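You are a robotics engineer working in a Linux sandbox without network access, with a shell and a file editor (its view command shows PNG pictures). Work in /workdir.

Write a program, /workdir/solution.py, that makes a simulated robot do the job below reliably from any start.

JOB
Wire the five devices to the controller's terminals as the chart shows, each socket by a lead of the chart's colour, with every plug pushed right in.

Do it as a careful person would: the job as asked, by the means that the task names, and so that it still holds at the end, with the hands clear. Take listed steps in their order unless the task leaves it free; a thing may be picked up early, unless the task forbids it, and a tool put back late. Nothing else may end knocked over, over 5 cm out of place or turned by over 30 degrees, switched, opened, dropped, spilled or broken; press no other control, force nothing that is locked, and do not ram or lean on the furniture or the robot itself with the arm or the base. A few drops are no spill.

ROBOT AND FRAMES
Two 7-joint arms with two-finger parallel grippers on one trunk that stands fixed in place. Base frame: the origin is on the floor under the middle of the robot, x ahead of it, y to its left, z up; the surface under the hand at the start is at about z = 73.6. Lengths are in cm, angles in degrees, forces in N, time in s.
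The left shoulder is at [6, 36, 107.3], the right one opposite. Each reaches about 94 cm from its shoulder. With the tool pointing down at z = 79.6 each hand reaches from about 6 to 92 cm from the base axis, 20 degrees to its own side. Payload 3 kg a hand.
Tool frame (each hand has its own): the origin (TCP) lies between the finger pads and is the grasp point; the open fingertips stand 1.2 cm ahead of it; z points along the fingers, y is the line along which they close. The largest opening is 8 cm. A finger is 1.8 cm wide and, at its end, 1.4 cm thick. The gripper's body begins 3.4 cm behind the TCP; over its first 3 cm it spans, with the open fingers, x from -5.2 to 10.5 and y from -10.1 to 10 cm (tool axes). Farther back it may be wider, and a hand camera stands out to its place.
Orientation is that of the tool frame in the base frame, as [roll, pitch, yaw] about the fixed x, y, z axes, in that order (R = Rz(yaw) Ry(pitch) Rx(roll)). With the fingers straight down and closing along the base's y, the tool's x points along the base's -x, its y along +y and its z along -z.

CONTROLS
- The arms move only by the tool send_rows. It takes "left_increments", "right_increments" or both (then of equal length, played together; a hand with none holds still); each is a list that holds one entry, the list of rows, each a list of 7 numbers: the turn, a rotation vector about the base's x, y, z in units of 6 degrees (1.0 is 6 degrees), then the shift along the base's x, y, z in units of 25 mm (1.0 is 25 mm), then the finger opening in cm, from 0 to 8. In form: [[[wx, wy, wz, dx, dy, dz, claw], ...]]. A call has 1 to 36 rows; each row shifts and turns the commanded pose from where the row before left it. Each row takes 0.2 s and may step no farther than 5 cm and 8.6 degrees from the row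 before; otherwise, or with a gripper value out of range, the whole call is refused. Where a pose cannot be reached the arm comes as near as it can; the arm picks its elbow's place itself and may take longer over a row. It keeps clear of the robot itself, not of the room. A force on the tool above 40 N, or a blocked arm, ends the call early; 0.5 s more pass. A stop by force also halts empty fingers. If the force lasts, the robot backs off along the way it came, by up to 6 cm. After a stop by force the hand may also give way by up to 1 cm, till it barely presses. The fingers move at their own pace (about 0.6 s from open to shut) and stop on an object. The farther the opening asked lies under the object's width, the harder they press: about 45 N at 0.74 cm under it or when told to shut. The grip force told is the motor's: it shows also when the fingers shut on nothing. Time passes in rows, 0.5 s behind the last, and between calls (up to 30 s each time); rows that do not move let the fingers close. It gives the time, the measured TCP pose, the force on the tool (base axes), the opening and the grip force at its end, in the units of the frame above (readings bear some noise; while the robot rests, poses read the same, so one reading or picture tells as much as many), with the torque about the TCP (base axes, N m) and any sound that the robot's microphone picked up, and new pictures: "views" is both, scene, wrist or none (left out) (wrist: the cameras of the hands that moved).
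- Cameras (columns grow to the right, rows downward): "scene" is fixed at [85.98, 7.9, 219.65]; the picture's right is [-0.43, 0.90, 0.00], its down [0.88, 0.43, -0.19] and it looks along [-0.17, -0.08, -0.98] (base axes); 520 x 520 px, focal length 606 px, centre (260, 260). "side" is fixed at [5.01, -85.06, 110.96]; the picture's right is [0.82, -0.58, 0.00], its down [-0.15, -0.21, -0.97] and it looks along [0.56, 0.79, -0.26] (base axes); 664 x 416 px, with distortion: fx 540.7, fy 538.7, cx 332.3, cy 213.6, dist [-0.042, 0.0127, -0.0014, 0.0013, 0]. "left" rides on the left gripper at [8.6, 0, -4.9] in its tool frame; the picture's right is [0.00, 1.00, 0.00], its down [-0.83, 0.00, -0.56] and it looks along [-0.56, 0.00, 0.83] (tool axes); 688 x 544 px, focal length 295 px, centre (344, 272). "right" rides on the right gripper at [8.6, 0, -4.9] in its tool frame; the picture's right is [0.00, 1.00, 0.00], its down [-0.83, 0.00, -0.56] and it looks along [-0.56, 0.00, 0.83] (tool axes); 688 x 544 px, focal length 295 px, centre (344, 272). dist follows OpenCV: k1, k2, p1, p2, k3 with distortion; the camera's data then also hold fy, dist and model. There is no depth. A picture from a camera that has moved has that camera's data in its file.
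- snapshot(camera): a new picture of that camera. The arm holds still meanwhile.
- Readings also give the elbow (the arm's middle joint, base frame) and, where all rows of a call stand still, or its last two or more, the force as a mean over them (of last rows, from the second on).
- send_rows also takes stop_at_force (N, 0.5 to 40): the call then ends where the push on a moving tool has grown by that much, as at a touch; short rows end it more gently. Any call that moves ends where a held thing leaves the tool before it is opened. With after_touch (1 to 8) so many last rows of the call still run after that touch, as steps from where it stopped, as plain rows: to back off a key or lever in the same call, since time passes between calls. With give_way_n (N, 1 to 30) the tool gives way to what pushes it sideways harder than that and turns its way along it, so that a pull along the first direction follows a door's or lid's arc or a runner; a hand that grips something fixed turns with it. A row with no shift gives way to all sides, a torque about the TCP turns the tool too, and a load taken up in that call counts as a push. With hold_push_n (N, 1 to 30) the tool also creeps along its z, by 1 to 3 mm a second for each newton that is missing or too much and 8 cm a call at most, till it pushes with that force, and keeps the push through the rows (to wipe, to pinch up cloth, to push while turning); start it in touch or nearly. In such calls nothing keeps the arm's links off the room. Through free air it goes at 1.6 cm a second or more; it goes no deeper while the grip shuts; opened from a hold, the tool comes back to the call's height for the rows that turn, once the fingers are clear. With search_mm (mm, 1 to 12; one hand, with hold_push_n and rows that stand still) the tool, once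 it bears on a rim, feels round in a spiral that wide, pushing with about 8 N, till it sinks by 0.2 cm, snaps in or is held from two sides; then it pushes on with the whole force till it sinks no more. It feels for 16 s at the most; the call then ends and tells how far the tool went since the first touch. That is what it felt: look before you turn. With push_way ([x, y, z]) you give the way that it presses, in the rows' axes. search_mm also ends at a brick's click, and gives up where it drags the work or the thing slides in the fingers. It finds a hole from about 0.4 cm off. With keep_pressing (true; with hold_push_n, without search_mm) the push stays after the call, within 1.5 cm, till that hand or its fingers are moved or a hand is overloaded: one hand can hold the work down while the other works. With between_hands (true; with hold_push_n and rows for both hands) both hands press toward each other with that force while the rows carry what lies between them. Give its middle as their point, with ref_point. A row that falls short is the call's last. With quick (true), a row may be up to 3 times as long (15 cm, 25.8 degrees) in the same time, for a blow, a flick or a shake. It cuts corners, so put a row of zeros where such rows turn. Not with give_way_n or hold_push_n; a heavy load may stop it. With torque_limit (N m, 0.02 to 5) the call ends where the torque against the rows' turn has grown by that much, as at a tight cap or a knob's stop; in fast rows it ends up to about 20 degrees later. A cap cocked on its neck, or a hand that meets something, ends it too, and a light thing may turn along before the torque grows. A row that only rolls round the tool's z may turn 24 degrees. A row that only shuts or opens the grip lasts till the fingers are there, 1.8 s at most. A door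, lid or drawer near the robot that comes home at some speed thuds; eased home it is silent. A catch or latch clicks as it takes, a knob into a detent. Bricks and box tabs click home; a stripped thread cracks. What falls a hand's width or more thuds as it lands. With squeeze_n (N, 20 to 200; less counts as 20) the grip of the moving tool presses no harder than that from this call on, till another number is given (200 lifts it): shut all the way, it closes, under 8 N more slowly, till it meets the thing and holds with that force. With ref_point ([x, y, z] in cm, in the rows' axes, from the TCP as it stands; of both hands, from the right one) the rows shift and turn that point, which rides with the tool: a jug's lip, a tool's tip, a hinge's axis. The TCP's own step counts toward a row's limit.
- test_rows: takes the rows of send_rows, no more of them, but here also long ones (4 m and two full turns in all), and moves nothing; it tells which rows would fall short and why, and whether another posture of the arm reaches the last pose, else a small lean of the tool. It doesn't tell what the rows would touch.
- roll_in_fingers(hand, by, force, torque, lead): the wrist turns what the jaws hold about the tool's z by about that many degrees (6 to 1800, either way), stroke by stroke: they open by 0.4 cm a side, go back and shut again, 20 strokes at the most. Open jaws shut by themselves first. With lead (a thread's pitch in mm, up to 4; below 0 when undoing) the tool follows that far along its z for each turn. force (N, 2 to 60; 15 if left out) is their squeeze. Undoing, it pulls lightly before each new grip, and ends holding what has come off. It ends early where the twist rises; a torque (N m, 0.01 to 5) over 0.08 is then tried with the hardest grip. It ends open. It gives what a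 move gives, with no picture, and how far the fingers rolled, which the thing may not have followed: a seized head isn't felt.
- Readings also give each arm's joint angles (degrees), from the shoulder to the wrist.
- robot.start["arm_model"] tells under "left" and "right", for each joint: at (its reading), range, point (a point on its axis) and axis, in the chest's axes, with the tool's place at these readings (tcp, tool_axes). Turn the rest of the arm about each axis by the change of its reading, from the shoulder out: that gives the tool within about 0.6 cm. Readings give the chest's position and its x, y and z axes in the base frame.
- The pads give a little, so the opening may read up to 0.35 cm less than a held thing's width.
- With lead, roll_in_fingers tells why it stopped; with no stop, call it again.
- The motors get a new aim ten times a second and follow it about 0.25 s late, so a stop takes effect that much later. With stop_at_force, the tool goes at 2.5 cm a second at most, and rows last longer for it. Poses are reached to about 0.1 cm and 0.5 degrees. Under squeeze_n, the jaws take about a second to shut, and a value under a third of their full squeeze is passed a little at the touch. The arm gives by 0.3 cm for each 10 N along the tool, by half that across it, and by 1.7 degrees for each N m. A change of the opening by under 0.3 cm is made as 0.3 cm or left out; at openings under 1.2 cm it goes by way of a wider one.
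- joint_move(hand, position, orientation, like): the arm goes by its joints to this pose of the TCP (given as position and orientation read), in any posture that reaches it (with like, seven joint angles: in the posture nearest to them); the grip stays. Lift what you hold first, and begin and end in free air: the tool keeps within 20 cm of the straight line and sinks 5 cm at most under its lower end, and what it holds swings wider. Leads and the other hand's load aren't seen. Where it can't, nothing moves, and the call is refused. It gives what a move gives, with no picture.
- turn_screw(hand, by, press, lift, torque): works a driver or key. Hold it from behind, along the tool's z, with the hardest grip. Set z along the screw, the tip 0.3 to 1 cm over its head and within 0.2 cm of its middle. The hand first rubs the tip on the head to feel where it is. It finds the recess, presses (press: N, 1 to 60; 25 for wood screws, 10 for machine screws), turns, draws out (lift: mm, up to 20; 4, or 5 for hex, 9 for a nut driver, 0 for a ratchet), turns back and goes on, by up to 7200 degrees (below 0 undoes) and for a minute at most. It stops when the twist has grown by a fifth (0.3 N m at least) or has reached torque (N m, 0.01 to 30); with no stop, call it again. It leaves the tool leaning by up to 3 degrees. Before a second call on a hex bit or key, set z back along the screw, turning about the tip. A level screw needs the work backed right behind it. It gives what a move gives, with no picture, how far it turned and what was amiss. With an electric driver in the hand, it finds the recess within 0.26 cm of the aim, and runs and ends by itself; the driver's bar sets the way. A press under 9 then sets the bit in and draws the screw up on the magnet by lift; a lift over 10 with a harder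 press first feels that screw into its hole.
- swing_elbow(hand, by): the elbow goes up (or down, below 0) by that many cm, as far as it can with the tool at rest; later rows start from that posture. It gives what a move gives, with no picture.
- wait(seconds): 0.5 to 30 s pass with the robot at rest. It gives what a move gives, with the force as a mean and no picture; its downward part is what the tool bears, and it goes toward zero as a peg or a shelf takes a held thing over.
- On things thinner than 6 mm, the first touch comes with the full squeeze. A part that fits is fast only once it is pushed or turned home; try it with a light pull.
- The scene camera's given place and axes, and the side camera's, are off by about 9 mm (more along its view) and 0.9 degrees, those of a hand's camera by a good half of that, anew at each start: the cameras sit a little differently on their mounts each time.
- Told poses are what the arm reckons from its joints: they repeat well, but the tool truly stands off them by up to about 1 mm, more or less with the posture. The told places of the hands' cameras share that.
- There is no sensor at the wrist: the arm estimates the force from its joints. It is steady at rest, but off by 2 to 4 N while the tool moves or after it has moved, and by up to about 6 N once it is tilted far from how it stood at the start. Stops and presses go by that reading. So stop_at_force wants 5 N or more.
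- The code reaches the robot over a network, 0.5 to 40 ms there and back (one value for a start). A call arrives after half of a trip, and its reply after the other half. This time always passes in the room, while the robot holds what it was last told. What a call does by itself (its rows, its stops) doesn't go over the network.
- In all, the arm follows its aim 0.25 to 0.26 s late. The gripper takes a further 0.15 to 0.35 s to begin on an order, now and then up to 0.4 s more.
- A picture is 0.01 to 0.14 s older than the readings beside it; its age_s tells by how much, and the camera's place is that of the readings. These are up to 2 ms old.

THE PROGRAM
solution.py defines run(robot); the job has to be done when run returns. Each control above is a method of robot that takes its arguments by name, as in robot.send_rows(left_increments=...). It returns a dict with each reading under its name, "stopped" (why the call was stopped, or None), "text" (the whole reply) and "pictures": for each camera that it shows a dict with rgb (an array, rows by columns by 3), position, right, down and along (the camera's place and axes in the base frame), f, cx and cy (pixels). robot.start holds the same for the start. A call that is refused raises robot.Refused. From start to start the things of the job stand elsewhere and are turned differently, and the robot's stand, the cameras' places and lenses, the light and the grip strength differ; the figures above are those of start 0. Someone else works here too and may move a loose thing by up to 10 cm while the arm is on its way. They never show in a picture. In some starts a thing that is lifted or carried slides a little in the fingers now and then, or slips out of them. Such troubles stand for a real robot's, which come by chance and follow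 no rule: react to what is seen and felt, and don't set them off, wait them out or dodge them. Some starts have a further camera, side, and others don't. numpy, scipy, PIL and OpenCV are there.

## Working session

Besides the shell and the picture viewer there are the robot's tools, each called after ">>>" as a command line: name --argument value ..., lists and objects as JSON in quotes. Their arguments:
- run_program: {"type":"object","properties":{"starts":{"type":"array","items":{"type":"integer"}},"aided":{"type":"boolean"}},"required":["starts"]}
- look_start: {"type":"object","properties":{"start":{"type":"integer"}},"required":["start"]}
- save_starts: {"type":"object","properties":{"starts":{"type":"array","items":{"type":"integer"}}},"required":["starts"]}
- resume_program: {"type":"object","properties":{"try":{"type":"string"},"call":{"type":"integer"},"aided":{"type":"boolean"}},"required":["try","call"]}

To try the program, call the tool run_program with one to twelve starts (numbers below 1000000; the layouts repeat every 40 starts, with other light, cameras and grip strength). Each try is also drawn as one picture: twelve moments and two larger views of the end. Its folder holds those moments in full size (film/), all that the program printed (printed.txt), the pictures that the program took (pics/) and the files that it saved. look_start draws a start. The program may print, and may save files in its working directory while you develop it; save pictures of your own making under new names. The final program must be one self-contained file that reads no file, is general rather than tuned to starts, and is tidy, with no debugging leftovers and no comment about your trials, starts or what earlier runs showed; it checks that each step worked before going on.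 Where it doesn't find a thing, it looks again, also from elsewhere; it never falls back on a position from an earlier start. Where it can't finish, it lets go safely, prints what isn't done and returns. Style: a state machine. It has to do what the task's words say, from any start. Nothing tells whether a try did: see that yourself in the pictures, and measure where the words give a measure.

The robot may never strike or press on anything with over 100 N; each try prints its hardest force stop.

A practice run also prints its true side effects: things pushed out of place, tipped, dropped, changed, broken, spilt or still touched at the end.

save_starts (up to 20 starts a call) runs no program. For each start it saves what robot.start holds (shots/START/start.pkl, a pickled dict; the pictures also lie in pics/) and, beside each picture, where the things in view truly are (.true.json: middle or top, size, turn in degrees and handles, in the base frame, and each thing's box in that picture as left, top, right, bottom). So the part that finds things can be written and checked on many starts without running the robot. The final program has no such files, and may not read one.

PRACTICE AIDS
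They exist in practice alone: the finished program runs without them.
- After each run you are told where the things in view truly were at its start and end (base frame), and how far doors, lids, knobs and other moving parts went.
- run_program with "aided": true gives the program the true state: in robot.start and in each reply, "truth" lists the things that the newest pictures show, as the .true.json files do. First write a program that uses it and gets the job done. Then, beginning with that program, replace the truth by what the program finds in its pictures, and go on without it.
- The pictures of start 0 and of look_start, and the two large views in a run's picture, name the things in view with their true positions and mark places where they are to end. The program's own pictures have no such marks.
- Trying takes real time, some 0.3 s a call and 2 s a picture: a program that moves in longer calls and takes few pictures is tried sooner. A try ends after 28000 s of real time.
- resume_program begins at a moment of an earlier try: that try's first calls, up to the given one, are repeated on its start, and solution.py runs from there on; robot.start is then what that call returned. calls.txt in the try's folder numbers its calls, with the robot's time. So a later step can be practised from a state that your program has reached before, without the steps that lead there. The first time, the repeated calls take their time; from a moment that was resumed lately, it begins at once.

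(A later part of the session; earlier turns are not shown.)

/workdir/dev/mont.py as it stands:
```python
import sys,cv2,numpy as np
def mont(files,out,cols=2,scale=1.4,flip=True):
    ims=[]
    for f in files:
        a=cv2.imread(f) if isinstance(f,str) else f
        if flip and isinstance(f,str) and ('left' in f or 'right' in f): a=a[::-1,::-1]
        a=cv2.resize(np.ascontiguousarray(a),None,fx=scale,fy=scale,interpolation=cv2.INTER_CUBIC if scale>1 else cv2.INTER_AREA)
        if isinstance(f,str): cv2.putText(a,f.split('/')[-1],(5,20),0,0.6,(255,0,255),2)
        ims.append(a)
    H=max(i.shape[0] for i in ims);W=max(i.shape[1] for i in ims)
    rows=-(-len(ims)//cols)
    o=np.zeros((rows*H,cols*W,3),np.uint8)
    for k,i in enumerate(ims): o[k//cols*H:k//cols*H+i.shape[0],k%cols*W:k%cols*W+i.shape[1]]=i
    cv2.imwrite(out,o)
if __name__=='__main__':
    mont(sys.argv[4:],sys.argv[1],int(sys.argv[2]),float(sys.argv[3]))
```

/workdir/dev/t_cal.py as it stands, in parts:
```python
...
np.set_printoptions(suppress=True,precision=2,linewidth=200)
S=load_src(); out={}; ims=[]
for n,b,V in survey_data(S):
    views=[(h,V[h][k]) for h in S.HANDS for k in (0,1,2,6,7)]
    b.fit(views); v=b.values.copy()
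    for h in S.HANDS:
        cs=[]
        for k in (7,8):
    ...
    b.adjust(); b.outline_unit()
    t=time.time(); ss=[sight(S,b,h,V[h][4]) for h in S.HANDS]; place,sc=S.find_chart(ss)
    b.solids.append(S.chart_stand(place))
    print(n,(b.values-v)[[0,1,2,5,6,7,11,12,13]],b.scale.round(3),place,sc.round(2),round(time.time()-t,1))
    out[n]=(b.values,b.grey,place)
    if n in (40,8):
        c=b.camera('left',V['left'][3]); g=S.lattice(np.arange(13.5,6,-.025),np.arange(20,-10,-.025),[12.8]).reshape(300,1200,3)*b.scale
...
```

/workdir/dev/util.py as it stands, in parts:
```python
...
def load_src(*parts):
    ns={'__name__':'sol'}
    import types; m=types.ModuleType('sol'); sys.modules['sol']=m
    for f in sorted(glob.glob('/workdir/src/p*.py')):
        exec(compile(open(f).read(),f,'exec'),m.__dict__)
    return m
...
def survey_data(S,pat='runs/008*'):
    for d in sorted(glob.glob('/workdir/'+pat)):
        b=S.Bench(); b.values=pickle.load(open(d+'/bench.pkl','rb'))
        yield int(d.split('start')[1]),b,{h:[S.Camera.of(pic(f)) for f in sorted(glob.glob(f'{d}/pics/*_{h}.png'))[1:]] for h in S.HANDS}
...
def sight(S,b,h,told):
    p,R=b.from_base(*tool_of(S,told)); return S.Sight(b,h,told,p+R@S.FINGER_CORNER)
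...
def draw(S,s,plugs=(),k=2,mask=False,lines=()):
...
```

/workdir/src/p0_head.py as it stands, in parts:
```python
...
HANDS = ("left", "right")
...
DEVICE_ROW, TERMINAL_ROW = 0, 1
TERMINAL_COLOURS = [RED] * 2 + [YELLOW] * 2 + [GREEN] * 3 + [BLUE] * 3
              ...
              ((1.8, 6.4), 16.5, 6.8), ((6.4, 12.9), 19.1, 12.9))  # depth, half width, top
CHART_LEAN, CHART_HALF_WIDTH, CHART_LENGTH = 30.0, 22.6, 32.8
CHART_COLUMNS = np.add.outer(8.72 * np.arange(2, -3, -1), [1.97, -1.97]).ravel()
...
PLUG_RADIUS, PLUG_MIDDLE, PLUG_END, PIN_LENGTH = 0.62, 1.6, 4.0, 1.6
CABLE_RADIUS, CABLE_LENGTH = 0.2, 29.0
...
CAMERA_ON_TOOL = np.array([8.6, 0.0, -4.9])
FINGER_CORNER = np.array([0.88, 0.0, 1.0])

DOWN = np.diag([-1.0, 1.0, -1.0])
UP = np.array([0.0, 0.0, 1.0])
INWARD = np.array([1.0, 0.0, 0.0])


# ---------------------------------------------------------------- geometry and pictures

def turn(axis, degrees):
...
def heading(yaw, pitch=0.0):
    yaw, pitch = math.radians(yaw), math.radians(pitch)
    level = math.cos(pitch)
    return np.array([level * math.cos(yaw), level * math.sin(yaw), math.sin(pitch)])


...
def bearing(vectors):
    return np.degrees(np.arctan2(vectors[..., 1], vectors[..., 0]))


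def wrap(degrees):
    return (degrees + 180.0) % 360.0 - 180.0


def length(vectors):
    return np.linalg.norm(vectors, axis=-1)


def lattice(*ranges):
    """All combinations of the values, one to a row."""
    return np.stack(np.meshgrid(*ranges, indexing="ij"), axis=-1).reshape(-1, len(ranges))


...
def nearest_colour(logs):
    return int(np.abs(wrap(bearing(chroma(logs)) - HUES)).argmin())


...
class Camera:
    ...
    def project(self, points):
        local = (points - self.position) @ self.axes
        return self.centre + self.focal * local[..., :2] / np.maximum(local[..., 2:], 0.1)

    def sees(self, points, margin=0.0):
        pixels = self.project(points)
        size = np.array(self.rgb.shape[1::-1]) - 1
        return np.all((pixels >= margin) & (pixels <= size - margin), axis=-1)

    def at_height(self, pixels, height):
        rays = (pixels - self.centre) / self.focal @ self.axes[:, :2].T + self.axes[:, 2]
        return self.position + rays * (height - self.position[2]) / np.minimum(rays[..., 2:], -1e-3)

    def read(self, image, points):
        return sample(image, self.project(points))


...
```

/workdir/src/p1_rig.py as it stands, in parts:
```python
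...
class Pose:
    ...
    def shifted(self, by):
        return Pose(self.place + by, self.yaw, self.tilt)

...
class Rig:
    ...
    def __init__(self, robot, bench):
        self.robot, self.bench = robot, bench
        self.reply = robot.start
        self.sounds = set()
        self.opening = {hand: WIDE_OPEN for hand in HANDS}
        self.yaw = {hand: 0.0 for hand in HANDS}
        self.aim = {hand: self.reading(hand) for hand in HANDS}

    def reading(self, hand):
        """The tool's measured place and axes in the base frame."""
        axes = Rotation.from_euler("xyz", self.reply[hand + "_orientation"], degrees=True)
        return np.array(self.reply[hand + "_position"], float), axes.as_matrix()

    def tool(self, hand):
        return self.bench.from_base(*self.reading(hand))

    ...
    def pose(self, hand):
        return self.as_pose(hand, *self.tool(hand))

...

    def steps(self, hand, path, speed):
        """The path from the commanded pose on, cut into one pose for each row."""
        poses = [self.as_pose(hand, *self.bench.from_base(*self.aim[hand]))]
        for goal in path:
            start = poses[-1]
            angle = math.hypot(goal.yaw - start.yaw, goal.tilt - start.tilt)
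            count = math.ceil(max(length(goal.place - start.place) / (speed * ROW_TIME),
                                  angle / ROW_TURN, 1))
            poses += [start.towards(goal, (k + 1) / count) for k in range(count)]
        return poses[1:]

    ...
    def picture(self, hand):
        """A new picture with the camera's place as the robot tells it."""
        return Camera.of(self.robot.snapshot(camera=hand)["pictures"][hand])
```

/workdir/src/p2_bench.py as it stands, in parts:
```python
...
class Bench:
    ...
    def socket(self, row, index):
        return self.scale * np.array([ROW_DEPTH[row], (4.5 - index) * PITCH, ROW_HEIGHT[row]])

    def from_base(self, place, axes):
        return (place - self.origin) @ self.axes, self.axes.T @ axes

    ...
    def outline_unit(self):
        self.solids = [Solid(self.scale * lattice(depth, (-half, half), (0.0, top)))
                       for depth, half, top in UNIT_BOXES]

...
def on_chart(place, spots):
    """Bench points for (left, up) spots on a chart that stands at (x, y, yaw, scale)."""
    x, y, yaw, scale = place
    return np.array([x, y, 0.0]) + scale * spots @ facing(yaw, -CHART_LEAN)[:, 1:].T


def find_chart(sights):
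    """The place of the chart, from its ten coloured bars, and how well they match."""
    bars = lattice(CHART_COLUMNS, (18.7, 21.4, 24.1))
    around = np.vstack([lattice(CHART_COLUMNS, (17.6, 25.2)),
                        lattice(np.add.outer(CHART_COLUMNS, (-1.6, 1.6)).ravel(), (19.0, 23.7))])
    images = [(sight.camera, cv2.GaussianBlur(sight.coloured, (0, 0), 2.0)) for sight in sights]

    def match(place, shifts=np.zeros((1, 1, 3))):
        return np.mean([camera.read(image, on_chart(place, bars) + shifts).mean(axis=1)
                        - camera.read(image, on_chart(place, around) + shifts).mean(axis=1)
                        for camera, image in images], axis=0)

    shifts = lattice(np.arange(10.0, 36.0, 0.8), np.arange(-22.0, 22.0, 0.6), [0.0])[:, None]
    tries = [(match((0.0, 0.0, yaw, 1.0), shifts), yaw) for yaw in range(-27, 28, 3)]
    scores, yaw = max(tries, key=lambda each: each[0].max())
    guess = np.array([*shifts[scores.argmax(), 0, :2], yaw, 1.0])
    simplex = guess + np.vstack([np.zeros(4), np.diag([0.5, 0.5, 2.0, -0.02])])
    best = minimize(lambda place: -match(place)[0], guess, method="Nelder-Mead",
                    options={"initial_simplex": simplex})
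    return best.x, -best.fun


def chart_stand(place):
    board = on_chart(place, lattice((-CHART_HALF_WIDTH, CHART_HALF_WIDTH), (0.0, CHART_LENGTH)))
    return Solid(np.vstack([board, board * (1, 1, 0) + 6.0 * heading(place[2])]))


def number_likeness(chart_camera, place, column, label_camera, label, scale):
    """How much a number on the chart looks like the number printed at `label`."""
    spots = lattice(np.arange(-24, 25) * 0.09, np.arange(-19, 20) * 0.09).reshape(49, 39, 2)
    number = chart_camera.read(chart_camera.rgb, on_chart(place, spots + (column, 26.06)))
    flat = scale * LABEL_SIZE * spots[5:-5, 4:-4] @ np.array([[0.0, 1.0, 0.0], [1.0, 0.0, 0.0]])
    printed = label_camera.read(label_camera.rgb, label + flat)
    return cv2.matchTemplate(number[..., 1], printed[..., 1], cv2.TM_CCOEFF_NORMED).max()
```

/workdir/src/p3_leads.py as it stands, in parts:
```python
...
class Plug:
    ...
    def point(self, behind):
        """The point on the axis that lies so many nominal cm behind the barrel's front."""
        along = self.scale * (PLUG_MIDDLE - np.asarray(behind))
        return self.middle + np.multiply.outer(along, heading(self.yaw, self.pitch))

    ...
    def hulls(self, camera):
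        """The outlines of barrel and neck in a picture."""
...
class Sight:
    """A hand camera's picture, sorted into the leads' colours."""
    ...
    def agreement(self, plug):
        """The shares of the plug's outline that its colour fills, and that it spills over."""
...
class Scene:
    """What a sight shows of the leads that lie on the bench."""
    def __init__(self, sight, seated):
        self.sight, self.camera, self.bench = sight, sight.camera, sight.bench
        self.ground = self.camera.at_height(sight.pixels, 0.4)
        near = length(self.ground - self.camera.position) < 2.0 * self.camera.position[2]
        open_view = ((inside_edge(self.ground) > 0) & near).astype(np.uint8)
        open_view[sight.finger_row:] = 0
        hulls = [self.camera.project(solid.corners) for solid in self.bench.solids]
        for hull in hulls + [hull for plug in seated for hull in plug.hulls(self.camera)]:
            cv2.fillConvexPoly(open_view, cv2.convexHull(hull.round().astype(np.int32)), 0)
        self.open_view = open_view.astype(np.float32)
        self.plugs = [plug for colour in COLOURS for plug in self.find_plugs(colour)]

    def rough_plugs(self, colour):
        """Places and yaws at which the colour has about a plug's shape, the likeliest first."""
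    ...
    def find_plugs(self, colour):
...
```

View /workdir/tmp/a.png

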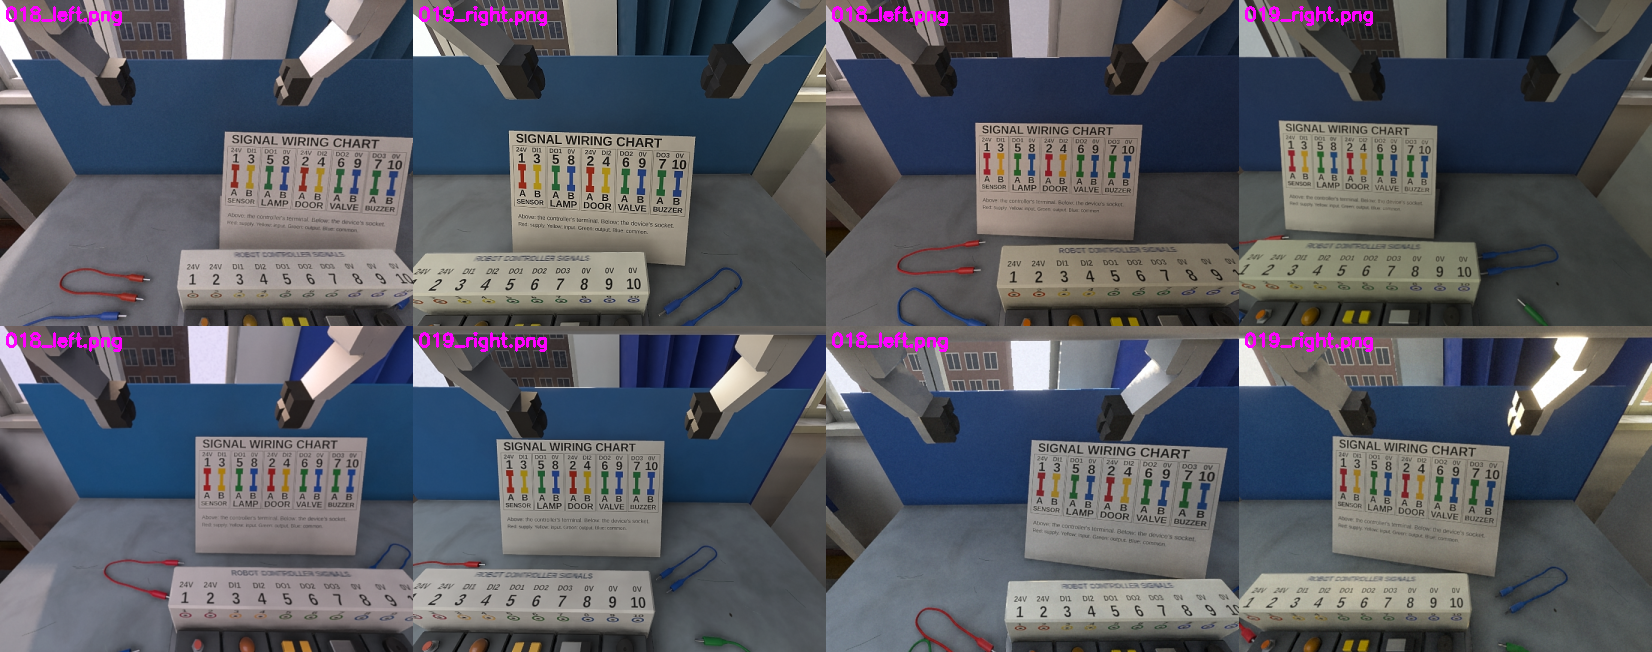

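```bash
cd /workdir && python3 - <<'E'
p='/workdir/src/p2_bench.py'; s=open(p).read()
a=s.index("    shifts = lattice(np.arange(10.0, 36.0"); b=s.index("    simplex = guess")
s=s[:a]+'''    shifts = lattice(np.arange(10.0, 38.0, 0.8), np.arange(-20.0, 20.0, 0.7), [0.0])[:, None]
    tries = [(match((0.0, 0.0, yaw, scale), shifts), yaw, scale)
             for yaw in range(-24, 25, 4) for scale in np.arange(0.85, 1.1, 0.035)]
    scores, yaw, scale = max(tries, key=lambda each: each[0].max())
    guess = np.array([*shifts[scores.argmax(), 0, :2], yaw, scale])
'''+s[b:]
a=s.index("def number_likeness")
s=s[:a]+'''def best_picture(sights, points):
    """The picture at the points, from the nearest of the sights that show the most of them."""
    camera = max((sight.camera for sight in sights), key=lambda each: (
        each.sees(points).mean(), -length(points - each.position).mean()))
    return camera.read(camera.rgb, points)


def read_chart(sights, place, bench):
    """The terminal of each device socket, or None if the chart can't be made out.

    The chart's numbers are compared with those printed on the controller's top, and the
    colour of each bar has to agree with the ring of the terminal so found.
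    """
    spots = 0.09 * lattice(range(-23, 24), range(-19, 20)).reshape(47, 39, 2)
    label = bench.scale * (LABEL_OFFSET + LABEL_SIZE * spots[4:-4, 4:-4] @ np.eye(3)[[1, 0]])
    labels = [best_picture(sights, bench.socket(TERMINAL_ROW, k) + label) for k in range(10)]
    likeness, colours = [], []
    for column in CHART_COLUMNS:
        number = best_picture(sights, on_chart(place, spots + (column, CHART_NUMBERS)))
        likeness.append([cv2.matchTemplate(number, each, cv2.TM_CCOEFF_NORMED).max()
                         for each in labels])
        bar_and_paper = lattice((column, column + 1.7), (18.8, 19.3, 23.5, 24.0)).reshape(2, 4, 2)
        bar, paper = np.log(best_picture(sights, on_chart(place, bar_and_paper)) + 10.0).mean(axis=1)
        colours.append(nearest_colour(bar - paper))
    scores = np.array(likeness) * np.equal.outer(colours, TERMINAL_COLOURS)
    sockets, terminals = linear_sum_assignment(scores, maximize=True)
    return terminals.tolist() if scores[sockets, terminals].min() > 0.6 else None
'''
open(p,'w').write(s)
p='/workdir/src/p0_head.py'; s=open(p).read()
s=s.replace("CHART_LEAN, CHART_HALF_WIDTH, CHART_LENGTH = 30.0, 22.6, 32.8","LABEL_OFFSET, LABEL_SIZE = np.array([1.29, 0.0, 2.69]), 0.65\nCHART_LEAN, CHART_HALF_WIDTH, CHART_LENGTH, CHART_NUMBERS = 30.0, 22.6, 32.8, 26.06")
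open(p,'w').write(s)
p='/workdir/dev/t_cal.py'; s=open(p).read()
s=s[:s.index("    if n in (40,8)")]+"""    print('   ',S.read_chart(ss,place,b))
pickle.dump(out,open('tmp/d008.pkl','wb'))
"""
s=s.replace("S=load_src();","""S=load_src()
lsa=S.linear_sum_assignment
def spy(m,**k):
    r=lsa(m,**k); q=np.sort(m,1); print('    min',m[r].min().round(2),'margin',(q[:,-1]-q[:,-2]).min().round(2),end=''); return r
S.linear_sum_assignment=spy
""").replace("\n out={}","\nout={}")
open(p,'w').write(s)
E
python3 dev/t_cal.py
cat >> dev/util.py <<'E'
def benches(S):
    D=pickle.load(open('/workdir/tmp/d008.pkl','rb'))
    for n,b,V in survey_data(S):
        b.values,b.grey,place=D[n]; b.outline_unit(); b.solids.append(S.chart_stand(place)); yield n,b,V
E
cat > dev/t_plug.py <<'E'
from util import *
import time
np.set_printoptions(suppress=True,precision=2,linewidth=200)
S=load_src(); ims=[]
for n,b,V in benches(S):
    for h in S.HANDS:
        t=time.time(); s=sight(S,b,h,V[h][int(sys.argv[1])]); sc=S.Scene(s,[])
        print(n,h,'%.1f'%(time.time()-t),' '.join('%s %.2f %.2f|'%('rygb'[p.colour],*s.agreement(p)) for p in sc.plugs))
        ims.append(draw(S,s,sc.plugs,1,mask=True)[170:,30:-30] if h=='left' else draw(S,s,sc.plugs,1,mask=True)[170:,30:-30])
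mont(ims,'tmp/a.png',4,.8)
E
python3 dev/t_plug.py 6
```

```text
10 [-0.01 -0.02 -0.03 -0.04 -0.05  0.02 -0.04 -0.02  0.03] 1.006 [19.67 11.87  9.27  0.95] 0.72 1.5
    min 0.0 margin 0.01    None
17 [-0.   -0.01 -0.01 -0.03 -0.03  0.01 -0.01  0.01  0.  ] 0.957 [16.32 -8.69 -4.46  0.87] 0.83 1.5
    min 0.92 margin 0.13    [0, 2, 4, 7, 1, 3, 5, 8, 6, 9]
20 [-0.02 -0.01  0.   -0.09 -0.03  0.02  0.04 -0.01  0.02] 0.99 [18.07 -2.75  4.37  0.99] 0.84 1.5
    min 0.97 margin 0.12    [0, 2, 4, 7, 1, 3, 5, 8, 6, 9]
23 [ 0.02  0.04 -0.01  0.1  -0.01  0.03 -0.01  0.03 -0.03] 1.003 [21.48  8.63 -3.06  0.86] 0.77 1.6
    min 0.94 margin 0.13    [0, 2, 4, 7, 1, 3, 5, 8, 6, 9]
3 [ 0.   -0.   -0.03  0.02 -0.06  0.03 -0.05 -0.    0.02] 1.025 [23.97 -3.97 -0.26  0.93] 0.79 1.5
    min 0.94 margin 0.12    [0, 2, 4, 7, 1, 3, 5, 8, 6, 9]
40 [-0.02  0.01 -0.03  0.01 -0.08  0.05  0.01 -0.    0.01] 1.024 [16.83 -6.4  -3.37  1.  ] 0.88 1.5
    min 0.96 margin 0.11    [0, 2, 4, 7, 1, 3, 5, 8, 6, 9]
6 [-0.01 -0.   -0.04  0.04 -0.05  0.02 -0.05 -0.01  0.  ] 0.956 [21.04  5.25 -8.61  0.99] 0.82 1.5
    min 0.96 margin 0.12    [0, 2, 4, 7, 1, 3, 5, 8, 6, 9]
8 [-0.01 -0.03 -0.05 -0.06 -0.08  0.04 -0.07 -0.02  0.04] 0.955 [20.69 -4.75 -8.92  0.95] 0.82 1.5
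    min 0.97 margin 0.12    [0, 2, 4, 7, 1, 3, 5, 8, 6, 9]
10 left 0.6 r 0.99 0.21| r 1.00 0.17| y 0.99 0.00| y 0.99 0.00| y 0.96 0.00| g 0.98 0.00| g 0.99 0.00| b 0.99 0.00| b 0.99 0.00|
10 right 0.5 r 0.96 0.02| y 0.99 0.00| y 0.99 0.00| g 0.98 0.00| g 0.98 0.00| g 0.97 0.00| b 1.00 0.00| b 1.00 0.00|
17 left 0.5 r 0.99 0.00| r 0.99 0.00| y 0.99 0.00| y 0.99 0.00| g 0.97 0.00| g 0.95 0.00| b 0.99 0.00| b 0.98 0.00|
17 right 0.6 y 0.99 0.00| y 0.99 0.00| g 0.99 0.00| g 0.99 0.00| g 0.99 0.00| g 0.99 0.00| b 0.99 0.00| b 0.99 0.00| b 0.98 0.00| b 0.95 0.00|
20 left 0.6 r 1.00 0.00| r 1.00 0.00| r 0.99 0.00| y 1.00 0.00| y 0.99 0.00| y 0.96 0.00| g 0.99 0.00| g 0.99 0.00| b 1.00 0.00| b 0.99 0.00|
20 right 0.4 y 0.99 0.00| y 0.99 0.00| g 0.99 0.00| g 0.99 0.00| g 0.97 0.00| g 0.97 0.00| b 0.98 0.00| b 0.98 0.00|
23 left 0.7 r 1.00 0.00| r 0.99 0.00| y 0.99 0.00| y 0.99 0.00| g 0.99 0.00| g 1.00 0.00| g 0.94 0.00| g 0.96 0.00| b 0.99 0.00| b 1.00 0.00|
23 right 0.5 y 0.98 0.00| y 0.98 0.00| g 0.99 0.00| g 0.99 0.00| g 0.99 0.00| g 0.99 0.00| b 0.99 0.00| b 0.99 0.00|
3 left 0.4 r 0.99 0.00| r 0.99 0.00| y 0.99 0.00| y 0.97 0.00| g 0.99 0.00| g 0.98 0.00| b 0.99 0.00| b 0.99 0.00|
3 right 0.6 r 0.95 0.00| r 0.94 0.01| y 0.98 0.00| y 0.98 0.00| g 0.98 0.00| g 0.98 0.00| g 0.98 0.00| g 0.98 0.00| b 1.00 0.00| b 0.99 0.00|
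40 left 0.5 r 0.99 0.00| r 0.99 0.00| y 0.98 0.06| y 0.99 0.06| g 0.97 0.00| g 0.96 0.00| b 0.99 0.00| b 0.98 0.00|
40 right 0.7 y 0.99 0.12| y 0.91 0.07| g 0.98 0.00| g 0.99 0.00| g 0.98 0.00| g 0.98 0.00| b 0.99 0.00| b 1.00 0.00| b 0.99 0.00|
6 left 0.5 r 0.99 0.00| r 1.00 0.01| r 0.97 0.00| y 0.98 0.00| y 0.98 0.00| g 0.98 0.00| g 0.99 0.00| b 0.98 0.00| b 0.99 0.00|
6 right 0.6 r 0.94 0.01| y 0.97 0.00| y 0.98 0.00| y 0.98 0.00| g 0.98 0.00| g 0.99 0.00| g 0.97 0.00| g 0.96 0.00| b 0.99 0.01| b 0.99 0.00|
8 left 0.6 r 0.99 0.00| r 0.99 0.00| r 0.99 0.00| r 0.99 0.00| y 0.99 0.00| y 1.00 0.02| g 0.96 0.00| g 0.99 0.00| b 1.00 0.00| b 0.99 0.00|
8 right 0.5 r 0.95 0.00| r 0.93 0.00| y 0.99 0.00| y 0.99 0.00| g 0.98 0.00| g 0.98 0.00| g 0.98 0.00| g 0.98 0.00| b 0.99 0.00| b 0.99 0.00|
```

View /workdir/tmp/a.png

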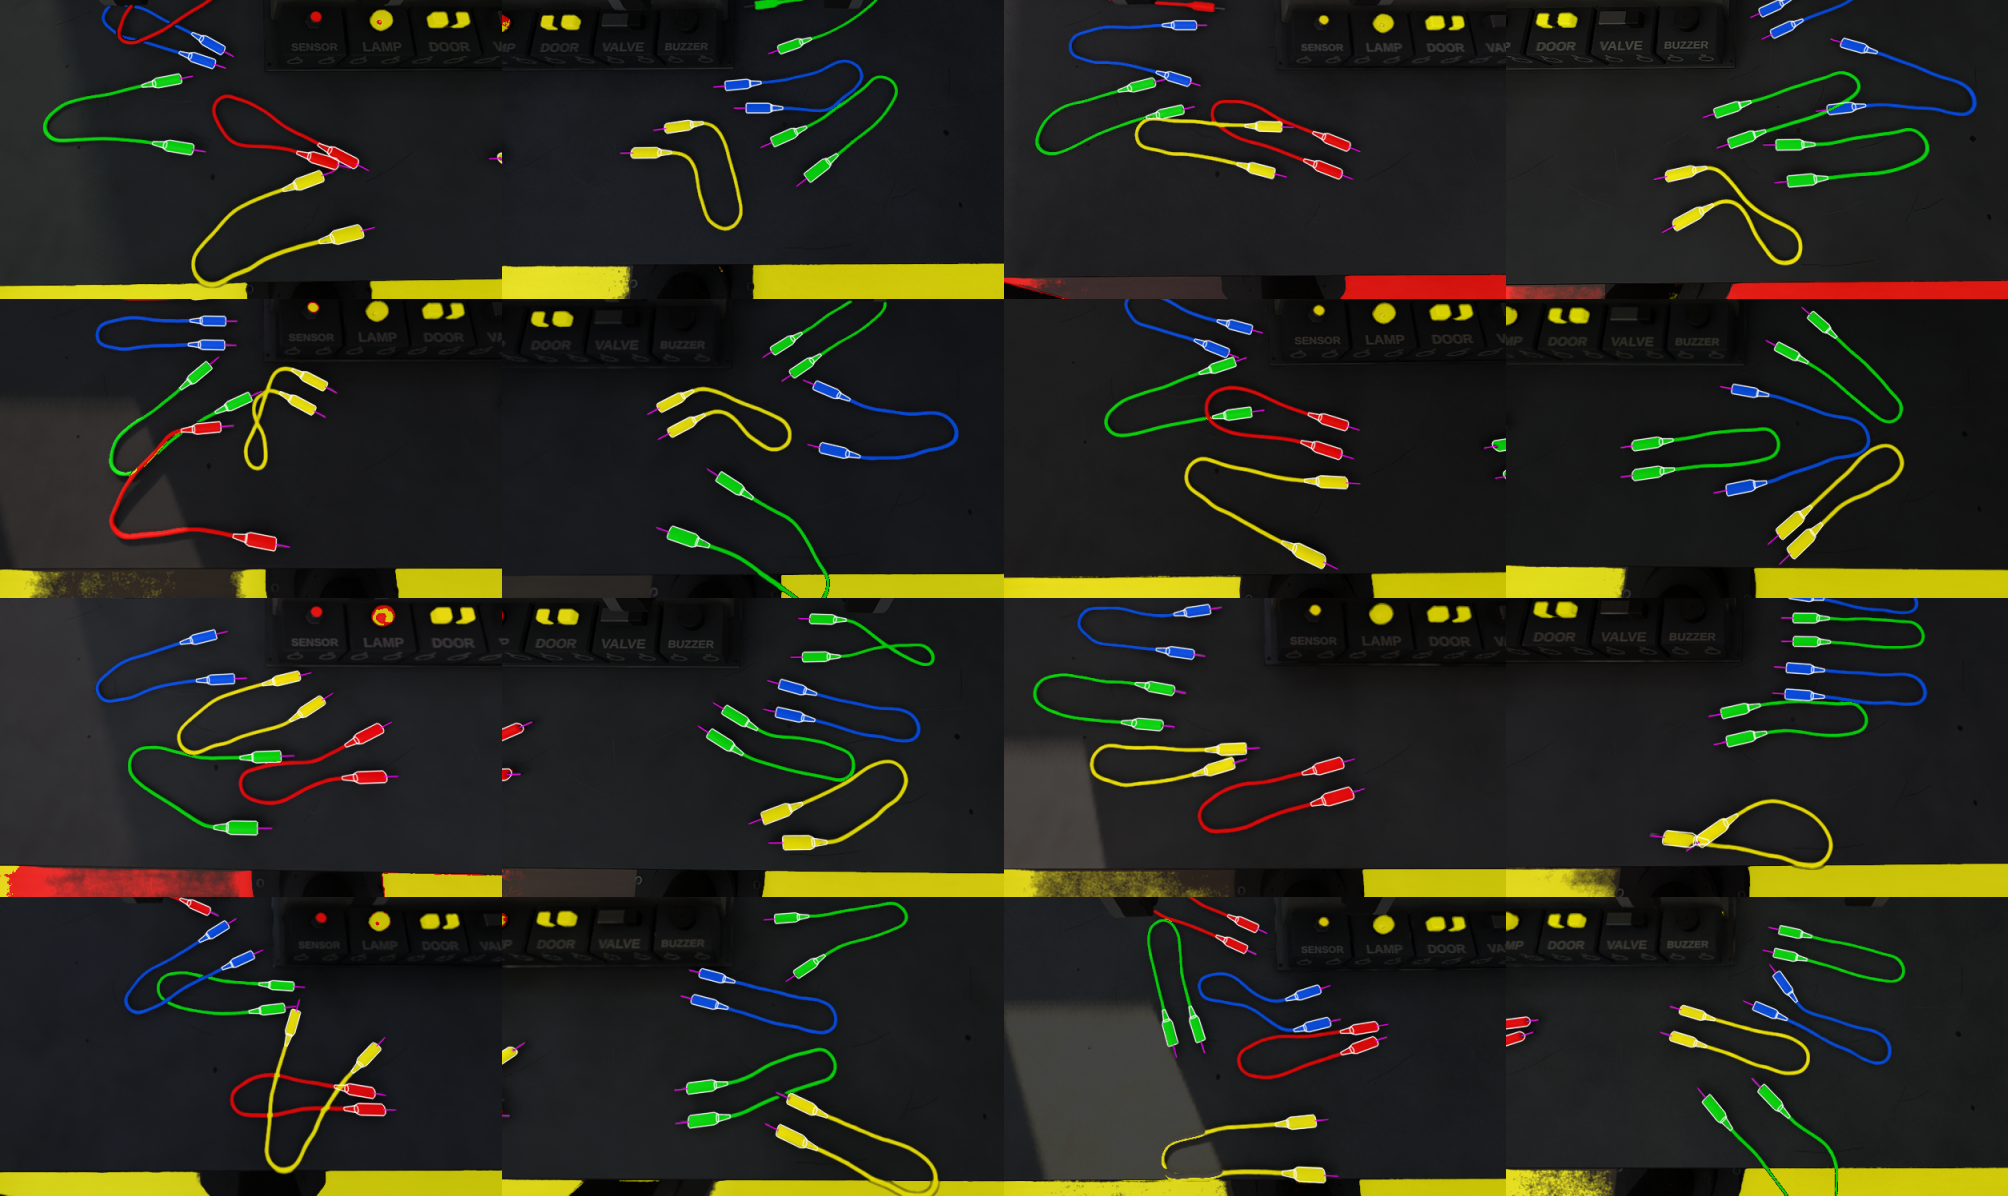

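```bash
cd /workdir && python3 - <<'E'
p='/workdir/src/p2_bench.py'; s=open(p).read()
a=s.index("    guess = np.array([*shifts[scores.argmax()"); b=s.index("def chart_stand")
s=s[:a]+'''    simplex = np.vstack([np.zeros(4), np.diag([0.5, 0.5, 2.0, -0.02])])

    def refined(foot, yaw, scale):
        guess = np.array([*foot[:2], yaw, scale])
        return minimize(lambda place: -match(place)[0], guess, method="Nelder-Mead",
                        options={"initial_simplex": guess + simplex, "xatol": 0.01}).x

    *foot, yaw, scale = refined(shifts[scores.argmax(), 0], yaw, scale)
    device = scale * (CHART_COLUMNS[0] - CHART_COLUMNS[2]) * heading(yaw + 90)[:2]
    return max((refined(foot + count * device, yaw, scale) for count in range(-2, 3)), key=match)


'''+s[b:]
s=s.replace("np.arange(0.85, 1.1, 0.035)","np.arange(0.78, 1.1, 0.035)").replace("from its ten coloured bars, and how well they match.","from its ten coloured bars.")
open(p,'w').write(s)

p='/workdir/src/p0_head.py'; s=open(p).read()
s=s.replace('''FINGER_CORNER = np.array([0.88, 0.0, 1.0])
''','''FINGER_CORNER = np.array([0.88, 0.0, 1.0])
FINGER_LENGTH, FINGER_HALF_WIDTH, FINGER_THICKNESS = 1.2, 0.9, 1.43
WRIST_HEIGHT, WRIST_OFFSET, ARM_LENGTH = 20.7, 8.8, 70.0

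# The way of working.
PICK_OPENING, TUG_OPENING = 2.1, 1.6
HOVER, TRAVEL_HEIGHT, HANGING_HEIGHT = 7.0, 17.0, 34.0
TAIL_BEHIND, STAND_OFF = 7.5, 0.8
''')
open(p,'w').write(s)

p='/workdir/src/p1_rig.py'; s=open(p).read()
s=s.replace('''        self.aim = {hand: self.reading(hand) for hand in HANDS}
''','''        self.aim = {hand: self.reading(hand) for hand in HANDS}
        self.shoulders = {hand: np.add(robot.start["chest position"], model["point"][1])
                          for hand, model in robot.start["arm_model"].items() if hand in HANDS}
''')
s=s.replace('''    def steps(self, hand, path, speed):''','''    def shoulder(self, hand):
        return self.bench.from_base(self.shoulders[hand], np.eye(3))[0]

    def spare_reach(self, hand, pose):
        """How much farther the arm could stretch than it does at this pose."""
        wrist = (pose.place - self.shoulder(hand)) @ pose.axes - WRIST_HEIGHT * UP
        return ARM_LENGTH - math.hypot(length(wrist[:2]) - WRIST_OFFSET, wrist[2])

    def within_reach(self, hand, pose):
        """The pose, drawn towards the shoulder as far as is needed."""
        inward = heading(bearing(self.shoulder(hand) - pose.place))
        return pose.shifted(1.2 * max(0.0, 1.0 - self.spare_reach(hand, pose)) * inward)

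    def steps(self, hand, path, speed):''')
s=s.rstrip('\n')+'''

    def sight(self, hand):
        place, axes = self.tool(hand)
        return Sight(self.bench, hand, self.picture(hand), place + axes @ FINGER_CORNER)
'''
open(p,'w').write(s)

p='/workdir/src/p3_leads.py'; s=open(p).read()
s=s.replace('''        self.plugs = [plug for colour in COLOURS for plug in self.find_plugs(colour)]
''','''        self.plugs = [plug for colour in COLOURS for plug in self.find_plugs(colour)]
        self.cables = self.cable_points()
''')
s=s.rstrip('\n')+'''

    def cable_points(self):
        """Bench points under all that is coloured and isn't one of the plugs."""
        plugs = np.zeros(self.open_view.shape, np.uint8)
        for hull in (hull for plug in self.plugs for hull in plug.hulls(self.camera)):
            cv2.fillConvexPoly(plugs, hull.round().astype(np.int32), 1)
        cables = self.sight.coloured * self.open_view * (1 - cv2.dilate(plugs, np.ones((5, 5))))
        cables = ndimage.binary_opening(cables > 0.5, np.ones((2, 2)))
        points = self.camera.at_height(self.sight.pixels[cables], CABLE_RADIUS)
        return np.unique(points.round(1), axis=0)

    def hidden_share(self, plug, behind):
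        """How much of the plug's top is covered by other colours, at these places along it."""
        others = np.delete(self.sight.cover, plug.colour, axis=0).max(axis=0)
        return self.camera.read(others, plug.point(behind)).mean()

    def cable_start(self, plug):
        """Where the plug's cable seems to begin, on the bench, and its bearing there."""
        pixels = self.camera.project(plug.point([PLUG_END - 1.0, PLUG_END]))
        before, start = self.camera.at_height(pixels, CABLE_RADIUS)
        return start, bearing(start - before)

    def trace(self, plug, ends):
        """Follows a plug's cable by a beam search.

        Gives (cost, course) of the best way to each of the plugs in `ends` that was reached,
        and under None that of the best way of a cable's length that ends anywhere.
        """
        step, unseen = 0.5, 0.2
        turns = np.array([-34.0, -18.0, -7.0, 0.0, 7.0, 18.0, 34.0])
        bare = 1 - np.maximum(self.sight.cover[plug.colour], 0.7 * self.sight.coloured)
        bare[self.camera.rgb[..., :2].min(axis=2) > 235] *= 0.4
        tolls = (cv2.GaussianBlur(bare, (0, 0), 0.8) - unseen) * self.open_view
        start, way = self.cable_start(plug)
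        courses, ways, costs = start[None, None], np.array([way]), np.zeros(1)
        goals = [(end, *self.cable_start(end)) for end in ends if end is not plug]
        full = round(CABLE_LENGTH * self.bench.scale / step)
        found = {}
        for count in range(1, round(1.3 * full)):
            parents = np.repeat(np.arange(len(ways)), len(turns))
            ways = np.add.outer(ways, turns).ravel()
            angles = np.radians(ways)
            heads = courses[parents, -1] + step * np.column_stack(
                [np.cos(angles), np.sin(angles), 0 * angles])
            costs = np.add.outer(costs, (turns / 45) ** 2).ravel()
            costs += unseen + self.camera.read(tolls, heads)
            order = np.argsort(costs)
            cells = (np.round(heads[:, :2] / 0.25) @ (1e3, 1e6) + np.round(wrap(ways) / 15))[order]
            keep = order[np.sort(np.unique(cells, return_index=True)[1])[:700]]
            courses = np.concatenate([courses[parents[keep]], heads[keep, None]], axis=1)
            heads, ways, costs = heads[keep], ways[keep], costs[keep]
            if count == full:
                found[None] = costs[0], courses[0]
            for end, place, way in goals:
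                arrived = np.flatnonzero((length(heads - place) < 0.5) & (abs(wrap(ways - way)) > 120))
                if len(arrived):
                    cost = costs[arrived[0]] + 0.3 * max(0, abs(count - full) - 0.15 * full)
                    if cost < found.get(end, (np.inf,))[0]:
                        found[end] = cost, courses[arrived[0]]
        return found

    def leads(self, colour, anchors):
        """Pairs off the ends of one colour: its lying plugs and the seated `anchors`.

        Gives for each end its partner, or None, and the course of its cable.
        """
        lying = [plug for plug in self.plugs if plug.colour == colour]
        traces = {end: self.trace(end, lying if end in anchors else lying + anchors)
                  for end in anchors + lying}

        def link(one, other):
            there = traces[one].get(other, (np.inf, None))
            back = traces.get(other, {}).get(one, (np.inf, None))
            return there if there[0] <= back[0] else (back[0], back[1][::-1])

        def pairings(ends):
            if not ends:
                yield 0.0, {}
                return
            for other in [None] + ends[1:]:
                cost = link(ends[0], other)[0] if other else min(link(ends[0], None)[0], 8.0) + 2.0
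                for more, pairs in pairings([end for end in ends[1:] if end is not other]):
                    yield cost + more, {**pairs, ends[0]: other, other: ends[0]}

        pairs = min(pairings(list(traces)), key=lambda each: each[0])[1]
        return {end: (pairs[end], link(end, pairs[end])[1]) for end in traces}
'''
open(p,'w').write(s)
p='/workdir/dev/t_cal.py'; s=open(p).read()
s=s.replace("place,sc=S.find_chart(ss)","place=S.find_chart(ss)").replace(",sc.round(2)","")
open(p,'w').write(s)
E
python3 dev/t_cal.py | grep min
cat > dev/t_plug.py <<'E'
from util import *
import time
np.set_printoptions(suppress=True,precision=2,linewidth=200)
S=load_src(); ims=[]
for n,b,V in benches(S):
    for h in S.HANDS:
        s=sight(S,b,h,V[h][int(sys.argv[1])]); sc=S.Scene(s,[]); L={}; t=time.time()
        for c in range(4): L.update(sc.leads(c,[]))
        print(n,h,'%.1f'%(time.time()-t),' '.join('%s %s %.1f|'%('rygb'[p.colour],'%.1f'%((len(c)-1)*.5/b.scale) if o else '-',sc.trace(p,[o] if o else []).get(o,[99])[0]) for p,(o,c) in L.items() if id(p)>id(o) or not o))
        ims.append(draw(S,s,sc.plugs,1,lines=[c for o,c in L.values()])[170:,30:-30])
mont(ims,'tmp/a.png',4,.75)
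E
python3 dev/t_plug.py 6
```

```text
    min 0.93 margin 0.12    [0, 2, 4, 7, 1, 3, 5, 8, 6, 9]
    min 0.92 margin 0.13    [0, 2, 4, 7, 1, 3, 5, 8, 6, 9]
    min 0.97 margin 0.12    [0, 2, 4, 7, 1, 3, 5, 8, 6, 9]
    min 0.96 margin 0.14    [0, 2, 4, 7, 1, 3, 5, 8, 6, 9]
    min 0.93 margin 0.13    [0, 2, 4, 7, 1, 3, 5, 8, 6, 9]
    min 0.96 margin 0.11    [0, 2, 4, 7, 1, 3, 5, 8, 6, 9]
    min 0.96 margin 0.12    [0, 2, 4, 7, 1, 3, 5, 8, 6, 9]
    min 0.97 margin 0.12    [0, 2, 4, 7, 1, 3, 5, 8, 6, 9]
10 left 0.6 r 28.8 4.1| y 29.3 3.7| y - 11.6| g 28.3 3.9| b 12.9 14.9|
10 right 0.6 r - 11.6| y 28.3 4.8| g 28.3 5.4| g - 9.8| b 29.3 5.3|
17 left 0.6 r 29.8 4.9| y 30.8 3.5| g 29.2 5.2| b 29.2 4.8|
17 right 0.7 y 29.8 4.7| g 30.3 3.3| g 30.8 4.2| b 30.3 3.9| b - 9.0| b - 11.1|
20 left 0.7 r 28.8 3.0| r - 7.8| y 28.8 7.0| y - 11.4| g 28.8 9.5| b 28.3 4.0|
20 right 0.6 y 28.8 4.2| g - 9.1| g - 7.9| g - 8.4| g - 9.5| b 29.3 3.7|
23 left 0.7 r 28.9 3.2| y 29.4 3.0| g 28.4 4.5| g 4.0 15.3| b 27.4 5.2|
23 right 0.6 y 28.4 3.1| g 29.4 3.7| g 28.9 4.5| b 29.4 3.9|
3 left 0.6 r 28.3 4.3| y 28.8 3.8| g 27.8 4.1| b 27.3 4.5|
3 right 0.7 r 5.4 99.0| y 27.8 3.1| g 28.3 4.6| g 27.8 6.0| b 28.8 4.9|
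40 left 0.6 r 27.8 3.6| y 28.3 3.9| g 27.3 5.0| b 27.3 5.3|
40 right 0.7 y 28.3 3.8| g 27.8 5.4| g 28.3 4.8| b 28.3 4.7| b - 7.1|
6 left 0.6 r 30.3 5.5| r - 11.0| y 30.9 3.8| g 30.3 6.0| b 29.8 4.7|
6 right 0.7 r - 11.0| y - 8.9| y - 6.8| y - 11.0| g 30.3 6.1| g 29.8 5.9| b 30.9 4.7|
8 left 0.6 r 30.4 4.3| r - 8.8| r - 11.0| y 30.9 9.4| g 29.8 6.7| b 29.8 6.0|
8 right 0.7 r 3.1 18.2| y 29.8 4.0| g - 9.3| g - 8.8| g 30.4 5.9| b 30.9 5.8|
```

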